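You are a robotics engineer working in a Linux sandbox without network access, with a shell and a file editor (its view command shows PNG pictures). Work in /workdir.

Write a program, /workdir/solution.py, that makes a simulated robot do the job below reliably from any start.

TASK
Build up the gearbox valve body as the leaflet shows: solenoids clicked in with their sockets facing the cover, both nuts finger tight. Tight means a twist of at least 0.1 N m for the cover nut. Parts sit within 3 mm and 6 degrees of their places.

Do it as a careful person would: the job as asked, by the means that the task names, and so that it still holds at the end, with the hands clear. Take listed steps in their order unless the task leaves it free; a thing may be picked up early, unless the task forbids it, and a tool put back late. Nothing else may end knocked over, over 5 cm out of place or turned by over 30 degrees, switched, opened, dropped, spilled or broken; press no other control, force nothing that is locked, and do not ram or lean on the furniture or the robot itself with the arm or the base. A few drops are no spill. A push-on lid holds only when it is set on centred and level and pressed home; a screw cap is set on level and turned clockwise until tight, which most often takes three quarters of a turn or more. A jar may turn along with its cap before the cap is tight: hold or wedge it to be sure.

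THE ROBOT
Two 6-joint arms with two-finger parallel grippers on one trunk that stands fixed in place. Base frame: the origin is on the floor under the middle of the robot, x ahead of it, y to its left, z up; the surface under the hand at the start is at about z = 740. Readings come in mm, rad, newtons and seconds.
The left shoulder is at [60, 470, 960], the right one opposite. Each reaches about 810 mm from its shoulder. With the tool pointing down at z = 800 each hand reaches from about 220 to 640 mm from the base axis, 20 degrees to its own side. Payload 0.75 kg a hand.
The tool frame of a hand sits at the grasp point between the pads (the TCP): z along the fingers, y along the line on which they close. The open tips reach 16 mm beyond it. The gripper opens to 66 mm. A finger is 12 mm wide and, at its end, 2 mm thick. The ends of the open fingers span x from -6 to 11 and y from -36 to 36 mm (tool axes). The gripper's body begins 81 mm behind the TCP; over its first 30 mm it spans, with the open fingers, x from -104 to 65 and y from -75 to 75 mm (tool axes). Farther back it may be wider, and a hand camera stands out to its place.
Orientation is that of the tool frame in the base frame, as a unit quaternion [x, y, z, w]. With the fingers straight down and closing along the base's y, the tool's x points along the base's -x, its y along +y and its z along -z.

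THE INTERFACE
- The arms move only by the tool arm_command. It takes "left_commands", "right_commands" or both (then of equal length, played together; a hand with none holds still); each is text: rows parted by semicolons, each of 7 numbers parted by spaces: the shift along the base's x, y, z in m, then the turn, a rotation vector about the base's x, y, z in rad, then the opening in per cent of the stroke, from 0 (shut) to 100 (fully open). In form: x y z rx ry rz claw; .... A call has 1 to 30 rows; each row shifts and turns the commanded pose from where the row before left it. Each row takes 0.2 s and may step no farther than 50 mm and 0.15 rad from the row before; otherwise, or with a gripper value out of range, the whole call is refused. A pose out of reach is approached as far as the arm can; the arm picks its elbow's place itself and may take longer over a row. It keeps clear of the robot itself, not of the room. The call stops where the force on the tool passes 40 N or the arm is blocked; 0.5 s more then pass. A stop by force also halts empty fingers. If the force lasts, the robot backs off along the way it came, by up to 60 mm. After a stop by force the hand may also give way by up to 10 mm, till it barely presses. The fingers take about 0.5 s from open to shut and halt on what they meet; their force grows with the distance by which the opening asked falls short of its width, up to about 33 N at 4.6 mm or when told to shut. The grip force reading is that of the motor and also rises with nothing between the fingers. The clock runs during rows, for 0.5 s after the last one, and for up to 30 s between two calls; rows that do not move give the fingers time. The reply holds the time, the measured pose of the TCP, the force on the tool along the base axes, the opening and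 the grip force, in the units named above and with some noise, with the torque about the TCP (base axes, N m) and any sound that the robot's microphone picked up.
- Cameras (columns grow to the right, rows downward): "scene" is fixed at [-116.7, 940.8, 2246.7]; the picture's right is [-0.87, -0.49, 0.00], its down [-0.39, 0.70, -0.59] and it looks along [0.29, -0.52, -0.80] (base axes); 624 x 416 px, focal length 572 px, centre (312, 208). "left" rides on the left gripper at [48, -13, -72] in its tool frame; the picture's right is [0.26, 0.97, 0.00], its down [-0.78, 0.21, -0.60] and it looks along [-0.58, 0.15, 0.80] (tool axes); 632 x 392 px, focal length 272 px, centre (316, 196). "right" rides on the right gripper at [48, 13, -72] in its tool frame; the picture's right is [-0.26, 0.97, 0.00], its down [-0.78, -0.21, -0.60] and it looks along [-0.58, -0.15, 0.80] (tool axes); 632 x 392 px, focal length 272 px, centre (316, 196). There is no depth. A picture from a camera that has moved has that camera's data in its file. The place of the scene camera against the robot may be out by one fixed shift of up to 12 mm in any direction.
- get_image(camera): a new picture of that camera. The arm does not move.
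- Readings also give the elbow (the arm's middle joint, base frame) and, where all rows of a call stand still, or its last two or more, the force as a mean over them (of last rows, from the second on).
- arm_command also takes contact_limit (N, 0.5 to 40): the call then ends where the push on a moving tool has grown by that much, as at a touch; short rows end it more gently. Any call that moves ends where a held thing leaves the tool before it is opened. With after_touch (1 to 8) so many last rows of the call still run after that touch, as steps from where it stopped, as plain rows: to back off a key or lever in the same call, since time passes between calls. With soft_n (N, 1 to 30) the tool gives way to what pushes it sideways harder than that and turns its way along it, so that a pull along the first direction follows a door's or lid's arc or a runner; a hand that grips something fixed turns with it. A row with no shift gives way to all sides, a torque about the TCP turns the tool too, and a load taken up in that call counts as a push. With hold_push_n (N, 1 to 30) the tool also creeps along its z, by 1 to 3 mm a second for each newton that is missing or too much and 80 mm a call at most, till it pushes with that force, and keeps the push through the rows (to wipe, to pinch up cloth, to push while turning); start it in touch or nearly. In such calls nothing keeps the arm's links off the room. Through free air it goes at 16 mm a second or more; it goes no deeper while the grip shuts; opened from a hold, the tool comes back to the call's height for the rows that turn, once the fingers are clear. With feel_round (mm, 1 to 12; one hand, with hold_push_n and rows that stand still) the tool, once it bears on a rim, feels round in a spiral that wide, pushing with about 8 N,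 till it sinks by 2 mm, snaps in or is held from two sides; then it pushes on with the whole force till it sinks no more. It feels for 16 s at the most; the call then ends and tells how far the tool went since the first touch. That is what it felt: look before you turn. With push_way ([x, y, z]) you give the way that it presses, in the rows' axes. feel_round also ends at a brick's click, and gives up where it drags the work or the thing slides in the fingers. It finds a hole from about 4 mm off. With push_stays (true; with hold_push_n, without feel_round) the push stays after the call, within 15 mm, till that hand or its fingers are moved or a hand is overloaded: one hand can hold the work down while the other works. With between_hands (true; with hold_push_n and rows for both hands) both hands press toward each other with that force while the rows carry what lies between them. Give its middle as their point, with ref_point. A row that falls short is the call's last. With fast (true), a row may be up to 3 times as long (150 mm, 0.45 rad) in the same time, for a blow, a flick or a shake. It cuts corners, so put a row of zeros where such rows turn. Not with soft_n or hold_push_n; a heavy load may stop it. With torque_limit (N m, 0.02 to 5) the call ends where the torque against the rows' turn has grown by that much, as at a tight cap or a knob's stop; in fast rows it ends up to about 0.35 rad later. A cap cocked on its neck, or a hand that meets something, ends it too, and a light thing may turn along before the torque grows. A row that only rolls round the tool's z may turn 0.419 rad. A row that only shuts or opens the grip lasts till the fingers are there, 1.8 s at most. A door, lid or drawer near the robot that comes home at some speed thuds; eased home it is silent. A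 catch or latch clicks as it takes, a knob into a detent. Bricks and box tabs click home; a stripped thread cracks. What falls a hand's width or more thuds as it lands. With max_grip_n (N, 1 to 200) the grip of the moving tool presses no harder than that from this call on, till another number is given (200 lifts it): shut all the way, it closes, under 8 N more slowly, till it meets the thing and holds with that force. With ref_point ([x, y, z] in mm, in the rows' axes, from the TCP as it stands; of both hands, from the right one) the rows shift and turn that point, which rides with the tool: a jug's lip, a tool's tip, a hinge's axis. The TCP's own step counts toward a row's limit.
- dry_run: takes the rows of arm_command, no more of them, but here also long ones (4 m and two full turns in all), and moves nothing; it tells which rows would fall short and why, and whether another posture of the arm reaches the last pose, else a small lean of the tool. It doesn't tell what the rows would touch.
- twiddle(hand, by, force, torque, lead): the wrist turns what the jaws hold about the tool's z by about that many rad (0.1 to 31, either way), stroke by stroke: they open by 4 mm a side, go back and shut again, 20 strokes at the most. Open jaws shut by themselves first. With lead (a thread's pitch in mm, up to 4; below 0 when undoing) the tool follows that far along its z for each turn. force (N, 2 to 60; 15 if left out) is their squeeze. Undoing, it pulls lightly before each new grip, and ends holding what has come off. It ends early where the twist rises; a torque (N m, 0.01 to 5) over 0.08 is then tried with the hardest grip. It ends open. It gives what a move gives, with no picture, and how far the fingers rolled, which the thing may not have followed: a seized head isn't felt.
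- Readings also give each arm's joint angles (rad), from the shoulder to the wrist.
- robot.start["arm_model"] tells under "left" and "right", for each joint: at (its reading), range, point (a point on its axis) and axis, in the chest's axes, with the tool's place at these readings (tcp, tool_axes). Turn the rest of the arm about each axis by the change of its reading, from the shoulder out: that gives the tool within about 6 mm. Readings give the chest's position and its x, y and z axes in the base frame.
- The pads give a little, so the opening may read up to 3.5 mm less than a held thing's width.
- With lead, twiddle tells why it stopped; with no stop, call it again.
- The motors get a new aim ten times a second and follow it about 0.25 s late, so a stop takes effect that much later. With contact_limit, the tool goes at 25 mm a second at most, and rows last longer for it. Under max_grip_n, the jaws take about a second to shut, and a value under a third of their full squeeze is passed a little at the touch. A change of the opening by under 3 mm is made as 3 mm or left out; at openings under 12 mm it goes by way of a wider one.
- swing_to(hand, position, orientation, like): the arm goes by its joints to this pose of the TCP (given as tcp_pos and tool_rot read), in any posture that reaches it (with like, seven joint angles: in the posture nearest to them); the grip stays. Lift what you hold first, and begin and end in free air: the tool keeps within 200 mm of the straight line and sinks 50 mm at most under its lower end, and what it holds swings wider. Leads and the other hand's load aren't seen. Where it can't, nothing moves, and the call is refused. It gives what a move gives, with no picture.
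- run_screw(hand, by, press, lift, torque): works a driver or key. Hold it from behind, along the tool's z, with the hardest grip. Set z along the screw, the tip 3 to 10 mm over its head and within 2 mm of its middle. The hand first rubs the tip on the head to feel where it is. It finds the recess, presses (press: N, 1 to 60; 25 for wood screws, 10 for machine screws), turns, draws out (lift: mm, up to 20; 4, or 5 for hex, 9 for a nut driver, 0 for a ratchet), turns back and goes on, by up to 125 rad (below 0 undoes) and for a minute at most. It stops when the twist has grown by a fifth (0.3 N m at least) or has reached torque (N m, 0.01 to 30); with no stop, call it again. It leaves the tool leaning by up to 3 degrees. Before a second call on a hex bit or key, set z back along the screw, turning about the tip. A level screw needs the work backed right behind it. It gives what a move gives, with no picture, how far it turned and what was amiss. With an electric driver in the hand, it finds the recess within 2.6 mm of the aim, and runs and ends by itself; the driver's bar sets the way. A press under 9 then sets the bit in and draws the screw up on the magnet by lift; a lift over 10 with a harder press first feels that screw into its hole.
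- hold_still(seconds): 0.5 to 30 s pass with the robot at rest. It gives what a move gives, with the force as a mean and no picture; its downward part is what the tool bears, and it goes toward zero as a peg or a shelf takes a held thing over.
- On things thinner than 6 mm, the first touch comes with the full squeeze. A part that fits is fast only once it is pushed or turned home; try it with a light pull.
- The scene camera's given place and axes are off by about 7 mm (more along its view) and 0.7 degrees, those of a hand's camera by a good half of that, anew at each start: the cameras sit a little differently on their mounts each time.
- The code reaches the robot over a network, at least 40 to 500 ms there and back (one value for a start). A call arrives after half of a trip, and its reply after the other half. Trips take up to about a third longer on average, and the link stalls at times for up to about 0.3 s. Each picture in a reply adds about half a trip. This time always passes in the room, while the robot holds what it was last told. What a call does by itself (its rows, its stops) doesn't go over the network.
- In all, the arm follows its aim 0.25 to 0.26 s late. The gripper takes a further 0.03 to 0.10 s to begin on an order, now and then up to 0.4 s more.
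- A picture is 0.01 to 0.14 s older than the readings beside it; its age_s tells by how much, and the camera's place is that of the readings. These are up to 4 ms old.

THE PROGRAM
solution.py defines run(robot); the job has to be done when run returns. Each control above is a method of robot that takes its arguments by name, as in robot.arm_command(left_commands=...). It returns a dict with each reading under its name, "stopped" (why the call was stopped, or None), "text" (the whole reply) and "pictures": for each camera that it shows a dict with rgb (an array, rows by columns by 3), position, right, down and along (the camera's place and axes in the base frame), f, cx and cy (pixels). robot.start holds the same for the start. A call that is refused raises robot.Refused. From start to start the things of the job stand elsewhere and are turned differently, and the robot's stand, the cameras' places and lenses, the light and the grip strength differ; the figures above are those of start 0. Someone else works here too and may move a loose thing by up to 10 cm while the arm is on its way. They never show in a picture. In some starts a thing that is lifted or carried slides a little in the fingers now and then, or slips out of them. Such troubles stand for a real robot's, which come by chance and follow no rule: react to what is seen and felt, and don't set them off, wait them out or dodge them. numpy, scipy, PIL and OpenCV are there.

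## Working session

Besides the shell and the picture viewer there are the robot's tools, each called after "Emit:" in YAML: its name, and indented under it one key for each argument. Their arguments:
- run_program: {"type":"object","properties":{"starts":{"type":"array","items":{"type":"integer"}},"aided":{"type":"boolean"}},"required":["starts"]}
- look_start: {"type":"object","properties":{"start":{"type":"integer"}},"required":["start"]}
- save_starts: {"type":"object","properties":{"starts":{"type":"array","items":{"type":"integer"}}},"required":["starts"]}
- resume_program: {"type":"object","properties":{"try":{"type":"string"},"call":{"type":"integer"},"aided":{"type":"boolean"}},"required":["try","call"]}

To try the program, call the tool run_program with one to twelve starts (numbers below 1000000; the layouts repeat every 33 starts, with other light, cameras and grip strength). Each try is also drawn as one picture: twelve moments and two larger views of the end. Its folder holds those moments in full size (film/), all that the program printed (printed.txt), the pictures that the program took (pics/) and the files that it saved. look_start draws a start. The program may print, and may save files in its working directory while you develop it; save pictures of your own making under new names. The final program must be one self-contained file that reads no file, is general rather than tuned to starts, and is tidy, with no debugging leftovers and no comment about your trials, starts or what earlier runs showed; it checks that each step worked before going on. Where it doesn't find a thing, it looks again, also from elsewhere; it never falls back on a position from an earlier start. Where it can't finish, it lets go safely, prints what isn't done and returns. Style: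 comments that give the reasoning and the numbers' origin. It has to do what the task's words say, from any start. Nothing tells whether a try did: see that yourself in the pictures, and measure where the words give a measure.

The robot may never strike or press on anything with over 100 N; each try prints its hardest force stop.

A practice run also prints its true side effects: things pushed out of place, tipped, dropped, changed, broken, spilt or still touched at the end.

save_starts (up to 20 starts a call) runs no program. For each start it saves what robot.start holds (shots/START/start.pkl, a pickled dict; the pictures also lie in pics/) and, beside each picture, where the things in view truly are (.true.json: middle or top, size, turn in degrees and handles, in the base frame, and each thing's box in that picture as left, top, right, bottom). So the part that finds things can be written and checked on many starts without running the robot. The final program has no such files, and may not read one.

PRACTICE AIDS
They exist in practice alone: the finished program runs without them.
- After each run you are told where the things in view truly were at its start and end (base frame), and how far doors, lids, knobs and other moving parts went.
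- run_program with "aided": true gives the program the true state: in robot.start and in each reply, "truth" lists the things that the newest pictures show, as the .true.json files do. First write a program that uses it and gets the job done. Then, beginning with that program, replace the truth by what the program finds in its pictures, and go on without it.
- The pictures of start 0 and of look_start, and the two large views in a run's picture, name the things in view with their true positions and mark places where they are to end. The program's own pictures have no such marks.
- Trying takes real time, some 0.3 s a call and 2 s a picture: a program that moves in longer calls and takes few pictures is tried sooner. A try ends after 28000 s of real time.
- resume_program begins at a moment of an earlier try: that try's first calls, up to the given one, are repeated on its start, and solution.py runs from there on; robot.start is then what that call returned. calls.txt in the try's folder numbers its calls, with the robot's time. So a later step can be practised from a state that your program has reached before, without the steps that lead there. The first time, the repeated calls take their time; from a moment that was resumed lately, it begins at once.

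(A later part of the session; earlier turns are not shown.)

```bash
cd /workdir; cat src/e_plan.py
```

```text
# ---------------------------------------------------------------- what stands where, and how to reach it

class Part:
    """A part and where it is; floor is the height of what it stands in or on."""

    def __init__(self, kind, paint, T, floor):
        self.kind, self.paint, self.T, self.floor = kind, paint, T, floor
        self.score, self.merit, self.view = 0.0, 0.0, None  # of all sightings together; of the best one; the last one
        self.stops, self.stray = 0, False  # how often it has been set down on the way; whether it may have fallen

    def matches(self, other):
        """Whether two sightings are of the same thing."""
        d = gap(self.T, other.T)
        return ((self.kind, self.paint, self.floor) == (other.kind, other.paint, other.floor)
                and np.linalg.norm(d[:2]) < 9 and (self.kind.period < 2 * np.pi or abs(d[5]) < 0.6))


class Seat:
    """A place for a part. Its foot enters there at the height of mouth, and it shows from floor up."""

    def __init__(self, kind, paint, place, top, mouth=0.0, floor=None):
        self.kind, self.paint, self.T, self.mouth = kind, paint, at(*place, top), mouth
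        self.floor = mouth if floor is None else floor
        self.flat = top - kind.height > mouth - 3  # there is no hole

    def holds(self, part):
        return part.floor == self.floor and np.linalg.norm(gap(self.T, part.T)[:2]) < 4


# The leaflet's steps in their order, with the colours as it shows them from the robot's left to its right. The
# solenoids go in from the far end, so that a vacant hole is at hand to pass them from one arm to the other.
LEAFLET = ([Seat(SOLENOID, paint, hole, 44) for hole, paint in zip(SOLENOID_HOLES, ("blue", "yellow", "yellow", "green", "blue", "orange"))][::-1]
           + [Seat(SCREEN, "black", hole, 16) for hole in SCREEN_HOLES] + [Seat(PIPE, "brass", np.mean(PIPE_HOLES, 0), 28.6)]
           + [Seat(PISTON, "grey", bore, 8) for bore in BORES]
           + [Seat(SPRING, paint, bore, 20.5, 8) for bore, paint in zip(BORES, ("red", "white", "purple"))]
           + [Seat(COVER, "grey", BORES[1], 28, STUD_TOP, 0)] + [Seat(NUT, "brass", stud, 41, STUD_TOP, 28) for stud in STUDS])

BODY = [post(2.7, 0, 8, TABLE, 0, (64, 127)), post(2.7, 0, 4, TABLE, -25, (78, 143)), post(2.7, 0, 4, TABLE, -38, (12, 162)),
        *(post(*stud, 4, 0, STUD_TOP) for stud in STUDS)]
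STOPOVER_COST = 4.0
CLEAR = 60.0  # a height that is over all things on the bench; the solenoids' tops are at 44


def finger_points(opening):
    z = np.r_[np.arange(16.3, -18, -4.2), -25, -33, -48, -60]
    low, high, thick = finger_section(z)
    return np.vstack([np.c_[low + u * (high - low), side * (opening / 2 + v * thick), z]
                      for u, v in ((0, 0), (1, 0), (0.1, 0.8), (0.5, 1), (0.9, 0.8)) for side in (-1, 1)])


# The fingers' rail, the camera, the housing and the wrist, as seen from the fingers (tool frame).
HAND_POINTS = np.array([*itertools.product((-24, 0, 24), np.linspace(-76, 76, 9), (-74, -100)), *itertools.product((44, 66), (-24, -8, 8, 24), (-70, -92)),
                        *itertools.product(np.linspace(-106, -40, 4), (-28, 0, 28), [-95]), *itertools.product((-35, 35), (-35, 35), (-150, -200))], float)
STAND = (200, 880)  # the robot keeps its hands out of what lies behind this x and below this z (probed with dry_run)


class Bench:
    """The things on the bench, as far as they are known."""

    def __init__(self):
        self.loose, self.fitted, self.trays = [], [], []
        self.shunned, self.doubted = [], []  # hand poses that led to a mishap; sightings that did not hold

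    def clearance(self, points, skip=None, body=BODY, trays=True):
        """How far the points keep from everything but skip."""
        things = [(part.T, part.kind.solids) for part in self.loose + self.fitted if part is not skip]
        flat = points.reshape(-1, 3)
        gaps = distances(flat, body + self.trays * trays)
        for T, solids in things:
            near = np.flatnonzero((flat[:, 2] < T[2, 3] + 40) & (abs(flat[:, :2] - T[:2, 3]).max(1) < 130))
            gaps[near] = np.minimum(gaps[near], distances(apply(inv(T), flat[near]), solids))
        return gaps.reshape(points.shape[:-1])

    def rests(self, kind, stray):
        """The ways that a part may rest, as the arguments for Kind.find: where it is stored, or else anywhere."""
        surfaces = BODY[:1] + self.trays + [post(*BORES[1], 4, 0, 28, (18, 86)) for part in self.fitted if part.kind is COVER]
        yield kind, kind.stored, kind.floor, None
        for shape, floor in itertools.product((kind, *kind.fallen) if stray else (), {TABLE, *(solid[6] for solid in surfaces)}):
            if (shape, floor + shape.height) != (kind, kind.stored):
                yield shape, floor + shape.height, floor, [solid for solid in surfaces if solid[6] == floor]

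    def hides(self, view, places):
        """Which places on the body the fingers or a part hide."""
        rays = places[:, None] + (view.T[:3, 3] - places)[:, None] / view.T[2, 3] * np.arange(2, 48, 4.0)[:, None]
        return behind_fingers(view, places) | (self.clearance(rays, body=BODY[3:]).min(1) < 1.5)

    def strain(self, arm, poses, opening, skip=None):
        """A cost for having the hand at each of the poses: about 1 for each thing that is slightly awkward."""
        q, reach = (np.array(column) for column in zip(*map(arm.joints, poses)))
        # Towards a straight elbow or wrist the arm follows less and less exactly, and the shoulder needs room to correct.
        cost = (np.maximum(np.c_[(reach - 560) / 15, (0.7 - q[:, 4]) / 0.2, (q[:, 1] - 1.14) / 0.03], 0) ** 2).sum(1) + (q[:, 5] / 2) ** 2
        cost[(reach > LONGEST_REACH - 1) | (q < JOINT_LOW).any(1) | (q > JOINT_HIGH).any(1) | (q[:, 4] + arm.errors[4] < JOINT_LOW[4])] = np.inf
        for T in self.shunned:
            cost += 6 * (abs(np.array(poses) - T)[:, :3] < [0.12, 0.12, 0.12, 12]).all((1, 2))
        live = np.flatnonzero(np.isfinite(cost))
        if len(live):
            fingers, hand = (np.array([apply(poses[i], points) for i in live]) for points in (finger_points(opening), HAND_POINTS))
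            # The tips have to come close to what the part stands on, so their last 8 mm are not counted.
            fingers[..., 2] = np.maximum(fingers[..., 2], fingers[..., 2].min(1, keepdims=True) + 8)
            fingers = self.clearance(fingers, skip).min(1)
            stand = (apply(inv(arm.base()), hand)[..., ::2] - STAND).max(-1)
            hand = np.min([self.clearance(hand, skip), hand[..., 2] - TABLE, stand], (0, 2))
            cost[live] += (np.maximum(5 - fingers, 0) / 1.5) ** 2 + (np.maximum(15 - hand, 0) / 4) ** 2
            cost[live[(fingers < -2) | (hand < 2)]] = np.inf
        return cost

    def grips(self, arm, part, T, room):
        """For each way to grip the part, the least cost of having it at T, and the turn of the part that gives it."""
        kind = part.kind
        hands = [inv(kind.hold(*grip)) for grip in kind.grips]
        poses = [T @ rz(turn) @ hand for hand in hands for turn in kind.turns()]
        if kind is NUT and T[2, 3] > 0:
            poses = [arm.tipped(A, T[:3, 3]) for A in poses]
        cost = self.strain(arm, poses, kind.width + 2 * room, part).reshape(len(hands), -1)
        if kind is NUT and T is part.T:
            cost += np.tile([0, 1.5, np.inf, 1.5], 6)  # pads that meet two corners do not turn it
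        return cost.min(1), kind.turns()[cost.argmin(1)]


# An arm takes a part to a seat in one grip. hold is the part's pose in the tool frame and width that between the
# pads; first and last are turns that make no difference to the part, at the start and at the seat.
Carry = collections.namedtuple("Carry", "cost arm part seat hold width first last dragged grip")


def best_carry(arm, part, start, seat, taking, leaving):
    """The best carry from the pose start to the seat, given the costs of the grips at both ends."""
    kind = part.kind
    azimuth, tilt, lean, shift = kind.grips.T
    cost = taking[0] + leaving[0] + (tilt / (20 * DEG)) ** 2 + (lean / (13 * DEG)) ** 4 + (shift / (50 if kind is COVER else kind.size / 3)) ** 2
    dragged = kind is COVER and seat.flat
    if kind is SOLENOID:
        cost += (azimuth / (18 * DEG)) ** 4
    if kind is COVER and not dragged:
        # It weighs about 5 N, which is all that the shoulder can raise at 600 mm, and hangs level only in a square grip.
        cost += (max(0, np.linalg.norm(start[:2, 3] - apply(arm.base(), arm.shoulder)[:2]) - 570) / 8) ** 2
        cost[(lean != 0) | (shift != 0)] = np.inf
    if not seat.flat:
        cost[(shift != 0) | (tilt > 0) & (kind is NUT)] = np.inf
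    best = cost.argmin()
    first, last = rz(taking[1][best]), rz((taking if dragged else leaving)[1][best])
    return Carry(cost[best], arm, part, seat, kind.hold(*kind.grips[best]), kind.width, first, last, dragged, kind.grips[best] / [DEG, DEG, DEG, 1])


def stopovers(bench, arms, part):
    """Free places where a part can be stood to change arms or grip.

    These are vacant holes for a solenoid, places that the cover can be dragged to, and else a row in front of the body.
    """
    kind = part.kind
    if kind is SOLENOID:
        seats = [Seat(kind, part.paint, seat.T[:2, 3], 44) for seat in LEAFLET if seat.kind is kind and seat.paint != part.paint]
        return [seat for seat in seats if bench.clearance(apply(seat.T, [(0, 0, -5)]), part)[0] > 20]
    foot = np.vstack([circle(x, y + side * half, 3 - kind.height, across + radius, 12)[:, :3]
                      for x, y, across, half, radius, _, _ in kind.solids for side in np.linspace(-0.8, 0.8, 7)])
    if kind is not COVER:
        seats = [Seat(kind, part.paint, (-165, y), TABLE + kind.height, TABLE) for y in range(-120, 121, 40)]
        return [seat for seat in seats if bench.clearance(apply(seat.T, foot), part).min() > 20]
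    seats = []
    for azimuth in arms[0].outward(part.T[:3, 3]) + np.arange(-50, 31, 20) * DEG:
        for way in range(25, 201, 25):
            seat = Seat(kind, part.paint, part.T[:2, 3] - way * rz(azimuth)[:2, 0], TABLE + kind.height, TABLE)
            seat.T = seat.T @ rz(heading(part.T))
            if bench.clearance(apply(seat.T, foot), part).min() < 10:
                break
            seats.append(seat)
    return seats


def plan(bench, arms, parts, seat):
    """The next carry of one of the parts: straight to the seat, or to a stopover where that is much easier.

    Its cost is that of the whole way.
    """
    @functools.lru_cache(None)
    def grips(arm, part, place):
        return bench.grips(arm, part, place.T, part.kind.room if place is part or part.kind is COVER else 3)

    def best(part, start, goal):
        return cheapest(best_carry(arm, part, start.T, goal, grips(arm, part, start), grips(arm, part, goal)) for arm in arms)

    options = [best(part, part, seat) for part in parts]
    if cheapest(options).cost > STOPOVER_COST:
        part = min(parts, key=lambda part: min(grips(arm, part, part)[0].min() for arm in arms))
        for stop in stopovers(bench, arms, part):
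            first = best(part, part, stop)
            way = np.linalg.norm(gap(part.T, stop.T)[:2]) * first.dragged
            options.append(first._replace(cost=first.cost + best(part, stop, seat).cost + way / 50 + STOPOVER_COST * 4 ** part.stops))
    return cheapest(options)


def cheapest(carries):
    return min(carries, key=lambda carry: carry.cost, default=None)


def turnovers(bench, arms, part):
    """Carries that stand a fallen part up at a stopover, or lay it there so that it can be stood up next.

    The hand tips one way to take it and the other way to put it down, and the part topples the rest of the way.
    """
    shape, kind = part.kind, part.kind.upright
    foot, middle = -(part.T @ shape.inner)[:3, 2], apply(part.T, (0, 0, -shape.height / 2))
    tipping = np.arctan2(2 * kind.size, kind.height)  # tilted farther than this, it falls on its side
    around, tilts = np.arange(12) * 30 * DEG, np.r_[-TILTS[8:0:-1], TILTS]  # beyond -40 degrees the housing meets the bench

    def hands(arm, point, floor, azimuths, width, short=0.0):
        poses = [at(*point) @ rz(azimuth) @ at(-short) @ pointing(0, tilt) @ at(-shape.pad, 0, -11.4) for azimuth in azimuths for tilt in tilts]
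        poses = np.array([at(z=max(0, floor + 2 - apply(T, [(-0.4, 0, 16.3), (9.4, 0, 16.3)])[:, 2].min())) @ T for T in poses])
        return poses, bench.strain(arm, poses, width + 2 * kind.room, part) + np.tile((tilts / (45 * DEG)) ** 4, len(azimuths))

    def toppling(angle, limit):
        return np.where(angle < 0.75 * limit, (angle / (0.45 * limit)) ** 4, np.inf)

    # Across its axis or along it; failing that askew, and if need be short of its middle. It then swings as the pads close.
    ways = [(around[::6], shape.width, 0.0, True), (around[3::6], kind.height, 0.0, True)] if shape.period else [(around, shape.width, 0.0, True)]
    ways += [(around, np.hypot(2 * kind.size, kind.height), short, False) for short in (0.0, 0.4 * kind.size)]
    for arm, (azimuths, width, short, square) in itertools.product(arms, ways):
        takes, taking = hands(arm, middle, part.floor, heading(part.T) + azimuths, width, short)
        for seat in stopovers(bench, arms, part) if np.isfinite(taking).any() else ():
            puts, leaving = hands(arm, (*seat.T[:2, 3], TABLE + min(kind.size, kind.height / 2)), TABLE, around, width)
            feet = np.einsum("pij,tj->tpi", puts[:, :3, :3], foot @ takes[:, :3, :3])
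            slant = np.arccos(np.clip(-feet[..., 2], -1, 1))
            if square:
                # A part that is laid down is best taken next with the fingers tipped 30 degrees towards its foot.
                later = leaving.reshape(12, -1)[np.rint(np.arctan2(-feet[..., 1], -feet[..., 0]) / around[1]).astype(int), 2]
                lying = toppling(abs(slant - np.pi / 2), np.pi / 2 - tipping) + 3 * STOPOVER_COST + np.minimum(later, 20)
                ending = np.minimum(toppling(slant, tipping), lying)
            else:
                ending = np.where(abs(takes[:, None, 2, 0] - puts[:, 2, 0]) < 0.01, 6 * STOPOVER_COST + short, np.inf)
            cost = taking[:, None] + leaving + ending
            take, put = np.unravel_index(cost.argmin(), cost.shape)
            hold, tilted = inv(takes[take]) @ part.T, slant[take, put]
            height = kind.height / 2 * abs(np.cos(tilted)) + kind.size * np.sin(tilted)
            seat.T = at(*seat.T[:2, 3], TABLE + height) @ pose((puts[put] @ hold)[:3, :3], 0) @ at(z=shape.height / 2)
            yield Carry(cost[take, put], arm, part, seat, hold, width, np.eye(4), np.eye(4), False,
                        np.array([tilts[take % len(tilts)], around[put // len(tilts)], tilts[put % len(tilts)], tilted, short * DEG, square * DEG]) / DEG)
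```

```bash
cd /workdir; sed -n 1,290p src/f_job.py
```

```text
# ---------------------------------------------------------------- the job

ROLL = 150 * DEG  # the wrist rolls this far to either side, clockwise from above towards the plus


def slack(T, hand, point, shift, turn):
    """The covariance of a part at T that may shift and turn by so much along the hand's axes, about a point."""
    A = np.kron(np.eye(2), hand[:3, :3])
    A[:3, 3:] = np.cross(hand[:3, :3].T, T[:3, 3] - apply(hand, point)).T
    return A @ spread(*shift, *turn) @ A.T


class Job:
    def __init__(self, robot):
        self.robot, self.bench = robot, Bench()
        self.arms = [Arm(robot, "left"), Arm(robot, "right")]
        self.arms[0].partner, self.arms[1].partner = self.arms[::-1]

    # -- getting about

    def park(self, arm):
        if not arm.parked:
            self.travel(arm, arm.rest)
            arm.parked = True

    def travel(self, arm, T):
        """Straight up until the hand and its load are over everything, across, and straight down to T."""
        if not arm.partner.parked and T is not arm.rest:
            self.park(arm.partner)
        arm.parked, arm.trim = False, np.clip(arm.trim, -0.005, 0.005)
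        points = np.vstack([HAND_POINTS, finger_points(arm.width)])
        if arm.part:
            corners = [(x, y * (half + radius), bottom) for x in (-15, 15) for y in (-1, 1) for _, _, _, half, radius, bottom, _ in arm.part.kind.solids]
            points = np.vstack([points, apply(arm.hold, corners)])

        def lacking(A):
            return max(0.0, CLEAR - apply(A, points)[:, 2].min())

        for pace in (10 if arm.part and arm.part.kind is COVER else 22, 5):
            arm.sync()
            start = arm.tool()
            ends = [at(z=lacking(A)) @ A for A in (start, T)]
            sag = at(z=max(lacking(arm.tool(q)) for q in arm.arc(*ends, 30)))
            up, over = (sag @ A for A in ends)
            went = arm.follow(arm.line(start, up, pace) + arm.arc(up, over, pace + 10) + arm.line(over, T, 18))
            if "blocked" not in (arm.reply["stopped"] or ""):  # a loaded shoulder that falls behind counts as blocked
                break
        self.guard(arm, went)

    def guard(self, arm, went):
        """Checks a move that should have met nothing."""
        if not went:
            arm.move(at(z=30) @ arm.tool(), 8)
            raise Trouble("the hand was stopped on its way")

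    # -- looking round

    def calibrate(self, arm):
        """Looks at the body with each wrist joint at several angles, which tells how far the readings are off."""
        s = -arm.side
        arm.swing(arm.facing((0, 30 * s, 0), pointing(arm.outward((0, 0))), 300, 130))
        arm.parked, views = False, []
        for y, roll, tilt, lean, distance in ((30, 0, 0, 0, 300), (40, 60, 0, 0, 210), (50, 0, 0, 22, 200), (60, 0, -20, 0, 220),
                                              (40, -60, 0, 0, 210), (50, 0, 0, -22, 200), (0, 0, 25, 0, 190), (70, 20, 0, 0, 160)):
            if views:
                azimuth = arm.outward((0, y * s))
                attitude = pointing(azimuth, tilt * DEG, lean * DEG) @ rz(roll * DEG * s)
                poses = [arm.facing((-back * np.cos(azimuth), y * s - back * np.sin(azimuth), 0), attitude, distance) for back in range(0, 200, 20)]
                arm.follow(arm.arc(arm.tool(), next(filter(arm.reaches, poses), poses[-1]), 40))
            views.append(arm.look())
            fit = fit_body(views[-1], np.eye(4), spread(20, 20, 20, 0.1, 0.1, 0.1), (16, 12, 8, 5, 3, 2))
            if fit.share < 0.6 or not arm.sights:
                fit = search_body(views[-1])
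            if fit.hits > 100:
                arm.learn(views[-1], fit)
            if len(views) == 5 and arm.sights:
                arm.learn_fingers(views)
        note(arm.name, len(arm.sights), arm.errors * ([1e3] * 6 + [1] * 3 + [1e3] * 3 + [1] * 3 + [1e3]))
        if len(arm.sights) < 4:
            raise Trouble("the valve body was not seen")
        arm.learn_tint(views)

    def view(self, arm, point, tilt):
        """A picture with the point in the part of it that the open fingers leave free, or None if out of reach."""
        arm.opening = STROKE
        for more in range(0, 41, 5):
            T = arm.facing(point, pointing(0, tilt + more * DEG) @ rz(-15 * DEG * arm.side), 290, 75)
            if arm.reaches(T):
                with contextlib.suppress(Trouble):
                    self.travel(arm, T)
                return arm.look()
        return None

    @staticmethod
    def sweep(arm):
        """Rows of places that cover an arm's side of the bench, each with the hand's tilt for looking at them."""
        middle = 300 if arm.name == "left" else -235
        return [(arm, [apply(arm.base(), (x, middle + y, 755)) for x in range(285, 740, 90)], tilt * DEG)
                for y, tilt in ((0, 18), (110, 10), (-110, 10), (0, 30), (220, 18), (-220, 18))]

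    def search(self, stock, rows, strays):
        """Looks along the rows until the stock (counts by kind and paint) is found, and returns the new parts.

        Strays need not be in their holders; they may stand or lie anywhere on the bench.
        """
        bench, known, seen = self.bench, list(self.bench.loose), []
        for arm, places, tilt in rows:
            for view in filter(None, (self.view(arm, place, tilt) for place in places)):
                for kind, paint in stock:
                    for shape, top, floor, supports in bench.rests(kind, strays):
                        for fit in shape.find(view, paint, top, floor, supports):
                            self.record(seen, Part(shape, paint, fit.T, floor), fit.quality, view)
            bench.loose, missing = list(known), stock.copy()
            for part in sorted(seen, key=lambda part: -part.score):
                key = part.kind.upright, part.paint
                free = bench.clearance(apply(part.T, [(0, 0, -min(10, part.kind.height / 2))]), trays=False)[0] > 3
                if part.score > 0.3 + 0.25 * strays and missing[key] and free:
                    missing[key] -= 1
                    part.stray = strays
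                    bench.loose.append(part)
            note('search', arm.name, [(p.kind.name[:3], p.paint[:3], (p.kind.upright, *p.kind.upright.fallen).index(p.kind), round(float(p.score), 2), *(map(round, (*p.T[:2, 3], p.floor, heading(p.T) / DEG)) if strays else ()), p in bench.loose) for p in sorted(seen, key=lambda p: -p.score)[:5 if strays else 20] if p.score > .2], sum(missing.values()))
            if not +missing:
                break
        found = bench.loose[len(known):]
        bench.trays += [post(*part.T[:2, 3], 34, TABLE, part.floor) for part in found if part.floor > TABLE and not strays]
        return found

    def record(self, seen, new, quality, view):
        """Adds a sighting. Lookalikes, as on the leaflet, are at another height and so shift from view to view."""
        if quality < 0.42:
            return
        part = next(filter(new.matches, seen), new)
        if part is new:
            seen.append(new)
        if part.view is not view:
            part.score += (quality - 0.3) / 3 ** sum(map(new.matches, self.bench.doubted))
        merit = quality ** 3 / np.linalg.norm(view.T[:3, 3] - new.T[:3, 3])
        if merit > part.merit:
            part.merit, part.T = merit, new.T
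        part.view = view

    def seek(self, arm, part):
        """Looks for a part anew: round its last place first, then all over the bench."""
        self.bench.loose.remove(part)
        x, y = part.T[:2, 3]
        near = [(arm, [(x + dx, y + dy, TABLE + 15) for dx in (-120, -50, 20, 90)], tilt * DEG) for dy, tilt in ((0, 10), (90, 20), (-90, 20))]
        self.search(collections.Counter([(part.kind.upright, part.paint)]), near + self.sweep(arm) + self.sweep(arm.partner), True)

    def check_body(self, arm, view):
        """Refines the calibration for the arm's present posture, if enough of the body shows."""
        fit = fit_body(view, np.eye(4), spread(1.5, 1.5, 1.5, 0.006, 0.006, 0.006), (5, 3, 2), lambda places: self.bench.hides(view, places))
        note('    body', fit.hits, fit.share, gap(np.eye(4), fit.T) * [1, 1, 1, 57, 57, 57])
        if fit.hits > 50 and fit.share > 0.6:
            arm.learn(view, fit)

    # -- handling

    def approach(self, carry):
        """Takes a close look at the part from over its place. Returns False where it proves to be the other way up."""
        arm, part, kind = carry.arm, carry.part, carry.part.kind
        arm.opening = carry.width + 2 * kind.room
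        self.travel(arm, at(z=kind.depth + 22) @ part.T @ carry.first @ inv(carry.hold))
        view = arm.look()
        # From afar, a part on its head looks much like an upright one.
        shapes = [kind] + [shape for shape in (kind.upright, *kind.upright.fallen) if part.stray and shape is not kind and shape.height == kind.height]
        best = (0.42, None, None)
        for doubt, shape in itertools.product((3, 6, 10), shapes):
            fit = shape.track(view, part.T, spread(doubt, doubt, 1.5, 0.004, 0.004, 0.2 if kind is NUT or kind is not kind.upright else 0.05), part.floor)
            sure = shape.sureness(view, part.paint, fit) * (fit.hits >= 20) - 0.08 * (shape is not kind) - 0.01 * (doubt - 3)
            note('  pick', view.id, fit.hits, fit.share, sure, gap(part.T, fit.T) * [1, 1, 1, 57, 57, 57])
            if sure > best[0]:
                best = sure, shape, fit.T
            if best[0] > 0.7 and shape is shapes[-1]:
                break
        if not best[1]:
            self.bench.doubted.append(copy.copy(part))
            raise Trouble("it is no longer where it was")
        part.kind, part.T = best[1], at(*best[2][:3, 3]) @ rz(heading(best[2] if kind.period else part.T))
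        return part.kind is kind

    def pick(self, carry):
        arm, part, kind = carry.arm, carry.part, carry.part.kind
        T, tips = part.T @ carry.first @ inv(carry.hold), (kind.pad, 0, 12)
        self.guard(arm, arm.move(at(z=kind.depth + 4) @ T, 10))
        arm.settle(at(z=kind.depth + 4) @ T, tips, 1.5, 3.0)
        self.guard(arm, arm.move(T, 6))
        for _ in range(3):
            arm.settle(T, tips, 1.0, 1.0)
            note('    at', gap(T, arm.tool()) * [1, 1, 1, 57, 57, 57])
            width = arm.grip(0, 15 if carry.dragged else 200)  # a hard grip would tip the cover to the leaning pads
            note('    width', width, gap(T, arm.tool()) * [1, 1, 1, 57, 57, 57])
            # The pads give by up to 3.5 mm; a leaning grip is wider. The hand may creep up as they close.
            if 0.95 * min(carry.width, kind.upright.width, kind.upright.height) - 4 < width < carry.width * 1.12 and gap(T, arm.tool())[2] < 2:
                break
            arm.grip(carry.width + 2 * kind.room)
        else:
            arm.move(at(z=40) @ arm.tool(), 10)
            raise Trouble(f"the fingers closed at {width:.0f} mm")
        # The pads centre the part and square it up, except for a solenoid's turn about its own axis.
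        off, axis = gap(carry.hold, inv(arm.tool()) @ part.T @ carry.first), carry.hold[:3, 2]
        turn = [0, off[4], 0] + axis * (axis @ off[3:]) * (kind is SOLENOID)
        arm.part, arm.hold = part, nudge(carry.hold, np.r_[off[0], 0, off[2], turn])
        if carry.dragged:
            return
        lift = part.floor + kind.height - part.T[2, 3] + 5
        if part.floor > TABLE and not arm.slide(arm.tool(), 0, lift, part.T[:3, 3], 25):
            self.let_go(arm, part.T, part.floor)
            raise Trouble("it sticks")
        self.guard(arm, arm.move(at(z=10) @ arm.tool(), 6))

    def check_hold(self, arm, view):
        """Looks whether the part has slid in the fingers."""
        kind, T, pads = arm.part.kind, view.tool @ arm.hold, (arm.part.kind.pad, 0, 11)
        rolls = 0.03 * (kind is PIPE)  # its bar can roll between the pads
        still = kind.track(view, T, slack(T, view.tool, pads, (0.6, 0.4, 0.6), (0.004 + rolls / 2, 0.012, 0.015)))
        slid = kind.track(view, T, slack(T, view.tool, pads, (3, 0.4, 4), (0.004 + 3 * rolls, 0.08, 0.03)))
        note('    hold', view.id, still.hits, still.share, gap(arm.hold, inv(view.tool) @ still.T) * [1, 1, 1, 57, 57, 57], slid.hits, slid.share, gap(arm.hold, inv(view.tool) @ slid.T) * [1, 1, 1, 57, 57, 57])
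        LOG.append(('hold', view.id, kind.name, T, still.T, slid.T))
        if slid.share > max(0.6, still.share + 0.12):
            arm.hold = inv(view.tool) @ slid.T
        elif still.share > 0.55:
            arm.hold = inv(view.tool) @ still.T

    def let_go(self, arm, T, floor):
        part, arm.part = arm.part, None
        part.T, part.floor = T, floor
        arm.relax()
        arm.grip(min(STROKE, arm.width + 8))
        self.guard(arm, arm.move(at(z=part.kind.depth + 20) @ arm.tool(), 8))

    def set_down(self, carry):
        """Stands the part on the bench."""
        arm, seat = carry.arm, carry.seat
        self.travel(arm, at(z=10) @ seat.T @ carry.last @ inv(arm.hold))
        self.check_hold(arm, arm.look())
        T = seat.T @ carry.last @ inv(arm.hold)
        arm.settle(at(z=8) @ T, tolerance=2.0, height=3.0)
        arm.follow(arm.line(at(z=8) @ T, at(z=-3) @ T, 3))
        note('    set down', gap(T, arm.tool()) * [1, 1, 1, 57, 57, 57])
        self.let_go(arm, seat.T @ carry.last, seat.floor)

    def drag(self, carry):
        arm, end = carry.arm, carry.seat.T @ carry.last @ inv(carry.arm.hold)
        went = arm.follow(arm.line(arm.tool(), end, 8))
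        note('    dragged', gap(end, arm.tool()) * [1, 1, 1, 57, 57, 57], arm.width, force(arm))
        self.guard(arm, went)
        T = arm.tool() @ arm.hold @ inv(carry.last)
        arm.part, carry.part.T = None, at(*T[:2, 3], carry.seat.T[2, 3]) @ rz(heading(T))
        arm.grip(COVER.width + 2 * COVER.room)
        self.guard(arm, arm.move(at(z=45) @ arm.tool(), 8))

    def tries(self, carry):
        """Holds the part's foot over the mouth of its seat, again and again, and yields the hand's pose for touching it.

        If the foot does not go in where it is seen to belong, it is tried on rings round that place.
        """
        arm, seat, kind = carry.arm, carry.seat, carry.part.kind
        mouth = np.r_[seat.T[:2, 3], seat.mouth]

        def touching(radius=0.0, angle=0.0):
            T = at(radius * np.cos(angle), radius * np.sin(angle), seat.mouth + kind.height - seat.T[2, 3]) @ seat.T @ carry.last @ inv(arm.hold)
            return arm.tipped(T, mouth) if kind is NUT else T

        self.travel(arm, at(z=7) @ touching())
        for radius, count in ((0, 2), (1.2, 3), (0, 1), (2.2, 6), (3.5, 6)):
            for angle in np.arange(count) * 2 * np.pi / count + radius:
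                view = arm.look()
                self.check_body(arm, view)
                self.check_hold(arm, view)
                over, foot = at(z=4) @ touching(radius, angle), apply(arm.hold, (0, 0, -kind.height))
                # A nut that is 3 degrees askew would swing the wrist round a circle 20 mm across.
                if arm.joints(over)[1] > LONGEST_REACH + 6 or kind is NUT and arm.hold[2, 2] > -np.cos(3 * DEG):
                    raise Trouble("it has shifted too far in the fingers")
                self.guard(arm, arm.move(over, 6))
                arm.settle(over, foot, 0.7, 2.0)
                note('    over', radius, np.r_[apply(arm.tool(), foot) - apply(over, foot), 57 * gap(over, arm.tool())[3:]], arm.joints(over)[1])
                yield at(z=-4) @ over
                self.guard(arm, arm.move(at(z=7) @ touching(), 5))
        raise Trouble("it does not go in")

    def insert(self, carry, home):
        """Slides the part in and, if it is to stay, pushes it home."""
        arm, seat, kind = carry.arm, carry.seat, carry.part.kind
        for touch in self.tries(carry):
            arm.follow(arm.line(at(z=4) @ touch, at(z=-8) @ touch, 4))
            note('    inside', gap(touch, arm.tool()) * [1, 1, 1, 57, 57, 57], force(arm))
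            if -5 < gap(touch, arm.tool())[2] < -1.5:  # the arm may just be lagging
                arm.press(at(z=-7) @ touch, seat.T[:3, 3], 5)
```

```bash
cd /workdir; sed -n 290,540p src/f_job.py; cat src/x7.py src/z_dev.py src/xb.py; cat tmp/k5.py tmp/off.py
```

```text
                arm.press(at(z=-7) @ touch, seat.T[:3, 3], 5)
            # A part that stands on the rim may also have given way in the fingers.
            self.check_hold(arm, arm.look())
            foot = apply(arm.tool() @ arm.hold, (0, 0, -kind.height))
            note('    foot', foot - np.r_[seat.T[:2, 3], seat.mouth], gap(touch, arm.tool())[2])
            if foot[2] < seat.mouth - 4:
                break
        T = seat.T @ carry.last @ inv(arm.hold)
        T = at(z=max(0, min(0, seat.floor) + 1 - apply(T, finger_points(arm.width))[:, 2].min())) @ T  # the tips stay off the body
        arm.slide(T, gap(T, arm.tool())[2], 0, seat.T[:3, 3], min(15, kind.push))
        note('    down', gap(T, arm.tool()) * [1, 1, 1, 57, 57, 57], force(arm))
        self.push(arm, T, seat, kind.push if home else 4)
        self.let_go(arm, seat.T, seat.floor)

    @staticmethod
    def push(arm, T, seat, most):
        """Presses down in steps of about 6 N, up to most or until the part snaps in."""
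        arm.way = np.sign(arm.joints(at(z=-10) @ T)[0] - arm.joints(T)[0] + 1e-4 * arm.way)
        for step in np.linspace(0, most, int(most / 7) + 2)[1:]:
            if arm.snapped or not arm.press(T, seat.T[:3, 3], step):
                break
            note('    press', step, gap(T, arm.tool()) * [1, 1, 1, 57, 57, 57], force(arm), arm.width)

    def inspect(self, arm, part, T, floor, dropped=False):
        """The pose of a part that should be at T, or None if it is not seen there. A dropped one may be well off."""
        view, turn = arm.look(), 0.3 if part.kind is NUT else 0.06
        self.check_body(arm, view)
        doubts = [(0, spread(0.6, 0.6, 4, 0.02, 0.02, turn))]
        if dropped:
            doubts += [(high, spread(aside, aside, 8, 0.05, 0.05, 4 * turn)) for high, aside in ((8, 0.8), (floor + part.kind.height - T[2, 3], 4))]
        fits = [part.kind.track(view, at(z=high) @ T, cov, floor) for high, cov in doubts]
        sure = [part.kind.sureness(view, part.paint, fit) for fit in fits]
        fit = fits[np.argmax(sure)]
        note('    misfit', view.id, fit.hits, fit.share, np.array(sure), gap(T, fit.T) * [1, 1, 1, 57, 57, 57], np.sqrt(fit.cov[2, 2]))
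        return at(*fit.T[:3, 3]) @ rz(heading(fit.T if part.kind.period else T)) if max(sure) > 0.4 + 0.1 * dropped else None

    def tamp(self, arm, part, seat, high, push):
        """Pushes the part down with the fingertips. Returns how much too high they find it then."""
        kind, options = part.kind, []
        for tilt in TILTS:
            tips = (4.5 + min(4.9, tilt / DEG), 0, 16.3)
            options += [(tilt, seat.T @ pointing(azimuth, tilt) @ inv(at(*tips)))
                        for azimuth in (np.arange(-30, 31, 10) * DEG if kind is PIPE else np.arange(-90, 91, 15) * DEG)]
        cost = self.bench.strain(arm, [T for _, T in options], kind.span, part) + [(tilt / (20 * DEG)) ** 2 for tilt, _ in options]
        T = options[cost.argmin()][1]
        note('  tamp', high, push, cost.min(), options[cost.argmin()][0] / DEG)
        arm.opening = kind.span
        self.travel(arm, at(z=high + 6) @ T)
        arm.settle(at(z=high + 5) @ T, (4.5, 0, 16), 1.0, 2.5)
        arm.follow(arm.line(at(z=high + 5) @ T, T, 3))
        self.push(arm, T, seat, push)
        felt = gap(T, arm.tool())[2]
        arm.relax()
        self.guard(arm, arm.move(at(z=15) @ arm.tool(), 8))
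        arm.opening = kind.width + 2 * kind.room
        self.guard(arm, arm.move(at(z=15) @ arm.tool(), 8))
        return felt

    def finish(self, carry):
        """Checks that the part is home, and pushes it down until it is. For a solenoid only the click tells."""
        arm, part, seat, kind = carry.arm, carry.part, carry.seat, carry.part.kind
        felt = np.inf
        for tries_left in (2, 1, 0):
            if kind is SOLENOID and arm.snapped:
                return
            T = self.inspect(arm, part, seat.T, seat.floor)
            if T is None:
                raise Trouble("it is not to be seen in its place")
            high = gap(seat.T, T)[2]
            if kind is not SOLENOID and (high < 1.2 or abs(felt) < 1.8):
                return
            if tries_left:
                felt = self.tamp(arm, part, seat, max(high, 0), {SOLENOID: 33, SPRING: 4}.get(kind, 25))
        raise Trouble("it does not go home")

    def start_nut(self, carry):
        """Turns the nut onto its stud until a light pull no longer lifts it."""
        arm, seat = carry.arm, carry.seat
        say = lambda t, T: note('    ' + t, gap(T, arm.tool())[:3], arm.q[5], force(arm), arm.reply[arm.name + '_moment'], arm.width)
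        for touch in self.tries(carry):
            middle = arm.q[5]
            arm.follow(arm.line(at(z=4) @ touch, at(z=-4) @ touch, 4))
            say('on', touch)
            if gap(touch, arm.tool())[2] > 1.8:  # it stands on the stud's end
                continue
            # About the nut's own axis, which may lie a little beside that of the wrist.
            turned = [touch @ arm.hold @ rz(-a) @ inv(arm.hold) for a in np.linspace(0, ROLL - arm.side * middle, 20)]
            arm.follow([arm.joints(at(z=-4) @ T)[0] for T in turned])
            say('forth', turned[-1])
            arm.follow(arm.line(turned[-1], at(z=12) @ turned[-1], 4))
            say('pull', turned[-1])
            if gap(turned[-1], arm.tool())[2] < 9 and arm.reply[arm.name + "_wrist_force"][2] < -8:
                break
            arm.roll(middle)
        arm.relax()
        arm.part, carry.part.T, carry.part.floor = None, at(*seat.T[:2, 3], seat.mouth + NUT.height - 0.5), seat.floor

    def tighten(self, carry):
        """Runs the nut down, five flats and so 1.04 mm of its M8 thread at a stroke."""
        arm, part, seat = carry.arm, carry.part, carry.seat
        say = lambda t, T: note('    ' + t, gap(T, arm.tool())[:3], arm.q[5], force(arm), arm.reply[arm.name + '_moment'], arm.width)
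        for _ in range(14):
            T = arm.tipped(at(*seat.T[:2, 3], part.T[2, 3]) @ carry.last @ inv(carry.hold), seat.T[:3, 3])
            here, T = (T @ rz(roll - arm.side * arm.joints(T)[0][5]) for roll in (arm.side * arm.q[5], -ROLL))
            arm.grip(28)
            arm.move(at(z=7) @ here, 7)
            arm.roll(-ROLL * arm.side)
            arm.follow(arm.line(at(z=7) @ T, T, 4))
            say('open', T)
            arm.settle(T, (0, 0, 11), 1.0, 1.5)
            arm.grip(0)
            say('shut', T)
            tight = self.twist(arm)
            if tight:
                break
            part.T = at(*seat.T[:2, 3], max(part.T[2, 3] - 1.04, seat.T[2, 3] + 0.5))
        arm.grip(28)
        arm.move(at(z=35) @ arm.tool(), 8)
        arm.roll(0.0)
        T = self.inspect(arm, part, seat.T, seat.floor)
        if not tight or T is None or gap(seat.T, T)[2] > 2.5:
            raise Trouble("it has not come down tight")

    @staticmethod
    def twist(arm):
        """Turns the nut through one stroke. Returns whether it has come tight on the way."""
        free = arm.width
        while arm.side * arm.q[5] < ROLL - 0.1:
            if arm.roll(ROLL * arm.side, 0.18, torque_limit=0.15) or "torque" not in (arm.reply["stopped"] or ""):
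                break
            # A stop takes the twist off again, so it is put back and measured; the wrist's friction makes up
            # 0.04 N m of the reading at most. Towards 0.3 N m the nut's corners prise the pads apart by a millimetre.
            arm.roll(arm.q[5] + 0.22 * arm.side, 0.06)
            note('    tight?', arm.q[5], arm.reply[arm.name + '_moment'], arm.width, free)
            if arm.reply[arm.name + "_moment"][2] + 0.1 * np.clip(arm.width - free, 0, 0.6) > 0.19:
                return True
        return False

    # -- the steps of the job

    def place(self, carry, home):
        """Lets go of the part at the carry's seat; home tells whether it is to stay there."""
        if carry.dragged:
            self.drag(carry)
        elif carry.seat.flat:
            self.set_down(carry)
        elif carry.part.kind is NUT:
            self.start_nut(carry)
        else:
            self.insert(carry, home)

    def recover(self, carry):
        """After a mishap, puts back what is still in the hand, or else finds out where the part has got to."""
        arm, part, seat = carry.arm, carry.part, carry.seat
        self.bench.shunned.append(part.T @ carry.first @ inv(carry.hold))
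        if arm.part:
            self.bench.shunned.append(seat.T @ carry.last @ inv(carry.hold))
            origin = Seat(part.kind, part.paint, (0, 0), part.T[2, 3], part.floor)
            origin.T = part.T
            with contextlib.suppress(Trouble):
                return self.place(carry._replace(seat=origin, last=carry.first), False)
            self.let_down(arm)
        for T, turn, floor in ((seat.T, carry.last, seat.floor), (part.T, carry.first, part.floor)):
            if floor > TABLE:  # it may have stayed in a hole at either end, and may stand out of it
                arm.opening = min(STROKE, carry.width + 24)
                with contextlib.suppress(Trouble):
                    self.travel(arm, at(z=part.kind.depth + 40) @ T @ turn @ inv(carry.hold))
                T = self.inspect(arm, part, T, floor, True)
                if T is not None:
                    part.T, part.floor = T, floor
                    return None
        return self.seek(arm, part)

    def let_down(self, arm):
        """Lowers what the hand holds until it touches something, and lets go."""
        if arm.part:
            foot = apply(arm.tool() @ arm.hold, (0, 0, -arm.part.kind.height))
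            arm.move(at(z=TABLE - foot[2]) @ arm.tool(), 5, contact_limit=12)
            arm.part = None
            arm.grip(min(STROKE, arm.width + 12))

    def choose(self, seat):
        """The next carry for the seat. A part that is on its way comes first and a fallen one last."""
        bench, sort = self.bench, (seat.kind, seat.paint)
        for _ in range(3):
            parts = [part for part in bench.loose if (part.kind.upright, part.paint) == sort]
            standing = [part for part in parts if part.kind is seat.kind]
            for some in filter(None, ([part for part in standing if part.stops], standing)):
                carry = plan(bench, self.arms, some, seat)
                if carry.cost < 80:
                    return carry
            carry = cheapest(carry for part in parts if part not in standing for carry in turnovers(bench, self.arms, part))
            if carry and carry.cost < 80:
                return carry
            # What is out of reach may have been a false sighting.
            bench.doubted += parts
            bench.loose = [part for part in bench.loose if part not in parts]
            arm = next(arm for arm in self.arms if arm.name == seat.kind.side)
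            self.search(collections.Counter({sort: max(1, len(parts))}), self.sweep(arm) + self.sweep(arm.partner), True)
        raise Trouble("none was found within reach")

    def fit(self, seat):
        """Takes a part of the right sort to the seat, by way of stopovers where needed, and makes it fast there."""
        resume = False
        for _ in range(16):
            if not resume:
                carry = self.choose(seat)
            arm, part = carry.arm, carry.part
            note(seat.kind.name, seat.paint, arm.name, 'stop' if carry.seat is not seat else '', carry.seat.T[:2, 3], carry.grip, carry.cost, heading(carry.first) / DEG, heading(carry.last) / DEG, 'call', self.robot.n, 'resume' * resume, 'turnover' * (part.kind is not seat.kind))
            try:
                if not resume:
                    if not self.approach(carry):
                        continue
                    self.pick(carry)
                    arm.snapped = False
                    self.place(carry, carry.seat is seat)
                    part.stops += 1
                if carry.seat is seat:
                    (self.tighten if seat.kind is NUT else self.finish)(carry)
                    self.bench.loose.remove(part)
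                    self.bench.fitted.append(part)
                    return
                if part.kind is not seat.kind:
                    self.seek(arm, part)
            except (Trouble, self.robot.Refused) as trouble:
                note('ASTRAY', trouble)
                self.recover(carry)
                # A part that is in its seat is finished from there; if that fails too, it is taken out again.
                resume = part in self.bench.loose and seat.holds(part) and (seat.kind is NUT or not resume)
        raise Trouble("too many tries have failed")

    def prepare(self):
        for arm in self.arms[::-1]:
            arm.swing(arm.rest)
            arm.parked = True
        for arm in self.arms:
            arm.errors[12:] = self.arms[0].errors[12:]
            self.calibrate(arm)
            self.search(collections.Counter((seat.kind, seat.paint) for seat in LEAFLET if seat.kind.side == arm.name), self.sweep(arm), False)
            self.park(arm)
def run(robot):
    job = Job(robot)
    job.prepare()
    LOG.append(('bench', [(p.kind.name, p.paint, p.T, p.floor) for p in job.bench.loose], job.bench.trays, [a.errors.copy() for a in job.arms]))
    for seat in LEAFLET:
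        job.fit(seat)
    for arm in job.arms: job.park(arm)


# ---- development harness
import pickle as _pickle, traceback as _tb, time as _time
np.set_printoptions(suppress=True, linewidth=220, precision=2)
LOG = []
_TXT = []
def note(*a):
    _TXT.append(' '.join(str(np.round(x, 2)) if isinstance(x, (float, np.ndarray, np.floating)) else str(x) for x in a))
def force(a): return np.array(a.reply[a.name + '_wrist_force'])
class _Rec:
    def __init__(s, robot): s._r = robot; s.start = robot.start; s.Refused = robot.Refused; s.n = 0; s.t = 0
    def __getattr__(s, k):
        f = getattr(s._r, k)
        def call(**kw):
            r = f(**kw); s.n += 1; s.t = r.get('t', s.t)
            x = [l for l in r['text'].split('\n') if not l.startswith(('t:', 'left_', 'right_', 'chest', 'left joints', 'right joints', 'taken', 'stops so far', 'truth'))]
            if x or r.get('stopped'): note('  #%d t=%.1f' % (s.n, s.t), k, r.get('stopped'), x)
            LOG.append(('call', s.n, k, kw, {a: b for a, b in r.items() if a not in ('pictures',)}))
            return r
        return call
_look = Arm.look
def _look2(self):
    v = _look(self); v.id = self.robot.n
    LOG.append(('view', v.id, self.name, cv2.imencode('.png', np.clip(v.rgb + .5, 0, 255).astype(np.uint8))[1], v.T.copy(), v.f, self.tool(), self.width, self.q.copy(), self.errors.copy()))
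    return v
Arm.look = _look2
_run = run
def run(robot):
    t0 = _time.process_time()
    try: _run(_Rec(robot))
    except BaseException: note(_tb.format_exc()); print(_tb.format_exc()[-90:])
    finally:
        note('cpu', _time.process_time() - t0)
        _pickle.dump(LOG, open('log.pkl', 'wb')); open('notes.txt', 'w').write('\n'.join(_TXT) + '\n')
def tumble(job, part, rng):
    bench = job.bench; arm = job.arms[1]; kind = part.kind
    cost, turns = bench.grips(arm, part, part.T, kind.room)
    carry = best_carry(arm, part, part.T, Seat(kind, part.paint, (0, 0), 0, TABLE), (cost, turns), (0 * turns, turns))
    if not carry.cost < 15: return
    try:
        job.approach(carry); job.pick(carry)
        for _ in range(3000):
            p = part.T[:3, 3] + rng.uniform(-70, 70, 3) if rng.random() < 0.5 and part.floor == TABLE else np.array([rng.uniform(-190, -130), rng.uniform(-130, 60), 0])
            T = at(p[0], p[1], TABLE + rng.uniform(35, 70)) @ pointing(rng.uniform(-np.pi, np.pi), carry.grip[1] * DEG + rng.choice([70, 80, -70, -85]) * DEG)
            if bench.clearance(np.array([[p[0], p[1], TABLE + 5]]), part)[0] < 35: continue
            if bench.strain(arm, [T], kind.width + 8, part)[0] < 3: break
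        else: T = at(p[0], p[1], TABLE + 60) @ pointing(0, 0); note('no drop')
        job.travel(arm, T)
        arm.part = None; arm.grip(kind.width + 20); note('dropped', kind.name, p)
        part.T = at(p[0], p[1], TABLE); arm.move(at(z=30) @ arm.tool())
    except Trouble as t: note('ASTRAY', t)
    job.seek(arm, part)

def run(robot):
    job = Job(robot); bench = job.bench
    job.prepare()
    rng = np.random.default_rng(int(abs(robot.start['left_tcp_pos'][0]) * 10))
    for seat in SEATS:
        parts = [p for p in bench.loose if (p.kind, p.paint) == (seat.kind, seat.paint)]
        if seat.kind in DROP:
            others = parts[1:]
            tumble(job, parts[0], rng)
            hide = [p for p in others if p in bench.loose]
            for p in hide: p.paint = 'hidden'
            job.fit(seat)
            for p in hide: p.paint = seat.paint
        else: job.fit(seat)
    for arm in job.arms: job.park(arm)
SEATS = LEAFLET[9:12]; DROP = (PISTON,)
from off import *
job,L=job_at('030_start7',17)
print([p.T[:3,3] for p in job.bench.loose])
show(plan(job.bench,job.arms,job.bench.loose,LEAFLET[17]))
C={e[1]:e for e in L if e[0]=='call'}
for n in [n for n in range(690,703) if 'right_opening' in C[n][4]]: r=C[n][4]; print(n,C[n][2],np.array(r['right_joint angles']).round(3).tolist(),r['right_tcp_pos'],r['right_opening'])
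job,L=job_at('030_start3',11)
p=[p for p in job.bench.loose if p.kind is PISTON][0]; p.kind=PISTON.fallen[1]; p.T=at(182,-133,TABLE+30)@rz(-102*DEG)
t=time.time(); show(cheapest(turnovers(job.bench,job.arms,p))); print(time.time()-t)
from d import *
class R: pass
def job_at(run, done=0):
    """Job with the state after prepare"""
    L=log(run); b=[e for e in L if e[0]=='bench'][0]
    s=int(run.split('start')[1])
    r=R(); r.start=pickle.load(open('/workdir/shots/0/start.pkl','rb')); r.n=0
    job=Job(r)
    for a,e in zip(job.arms,b[3]): a.errors=e
    K={k.name:k for k in (SOLENOID,SCREEN,PIPE,PISTON,SPRING,COVER,NUT)}
    job.bench.loose=[Part(K[k],p,T,f) for k,p,T,f in b[1]]; job.bench.trays=b[2]
    for seat in LEAFLET[:done]:
        ps=[p for p in job.bench.loose if (p.kind,p.paint)==(seat.kind,seat.paint)]
        p=min(ps,key=lambda p:p.T[0,3]); job.bench.loose.remove(p); p.T=seat.T; p.floor=seat.floor; job.bench.fitted.append(p)
    return job,L
def note(*a): print(*[np.round(x,2) if isinstance(x,(float,np.ndarray)) else x for x in a])
import d; d.note=note
def show(c): print(c.arm.name,round(c.cost,1),c.seat.T[:2,3],c.grip,heading(c.first)/DEG,c.arm.joints(c.part.T@c.first@inv(c.hold)))
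```

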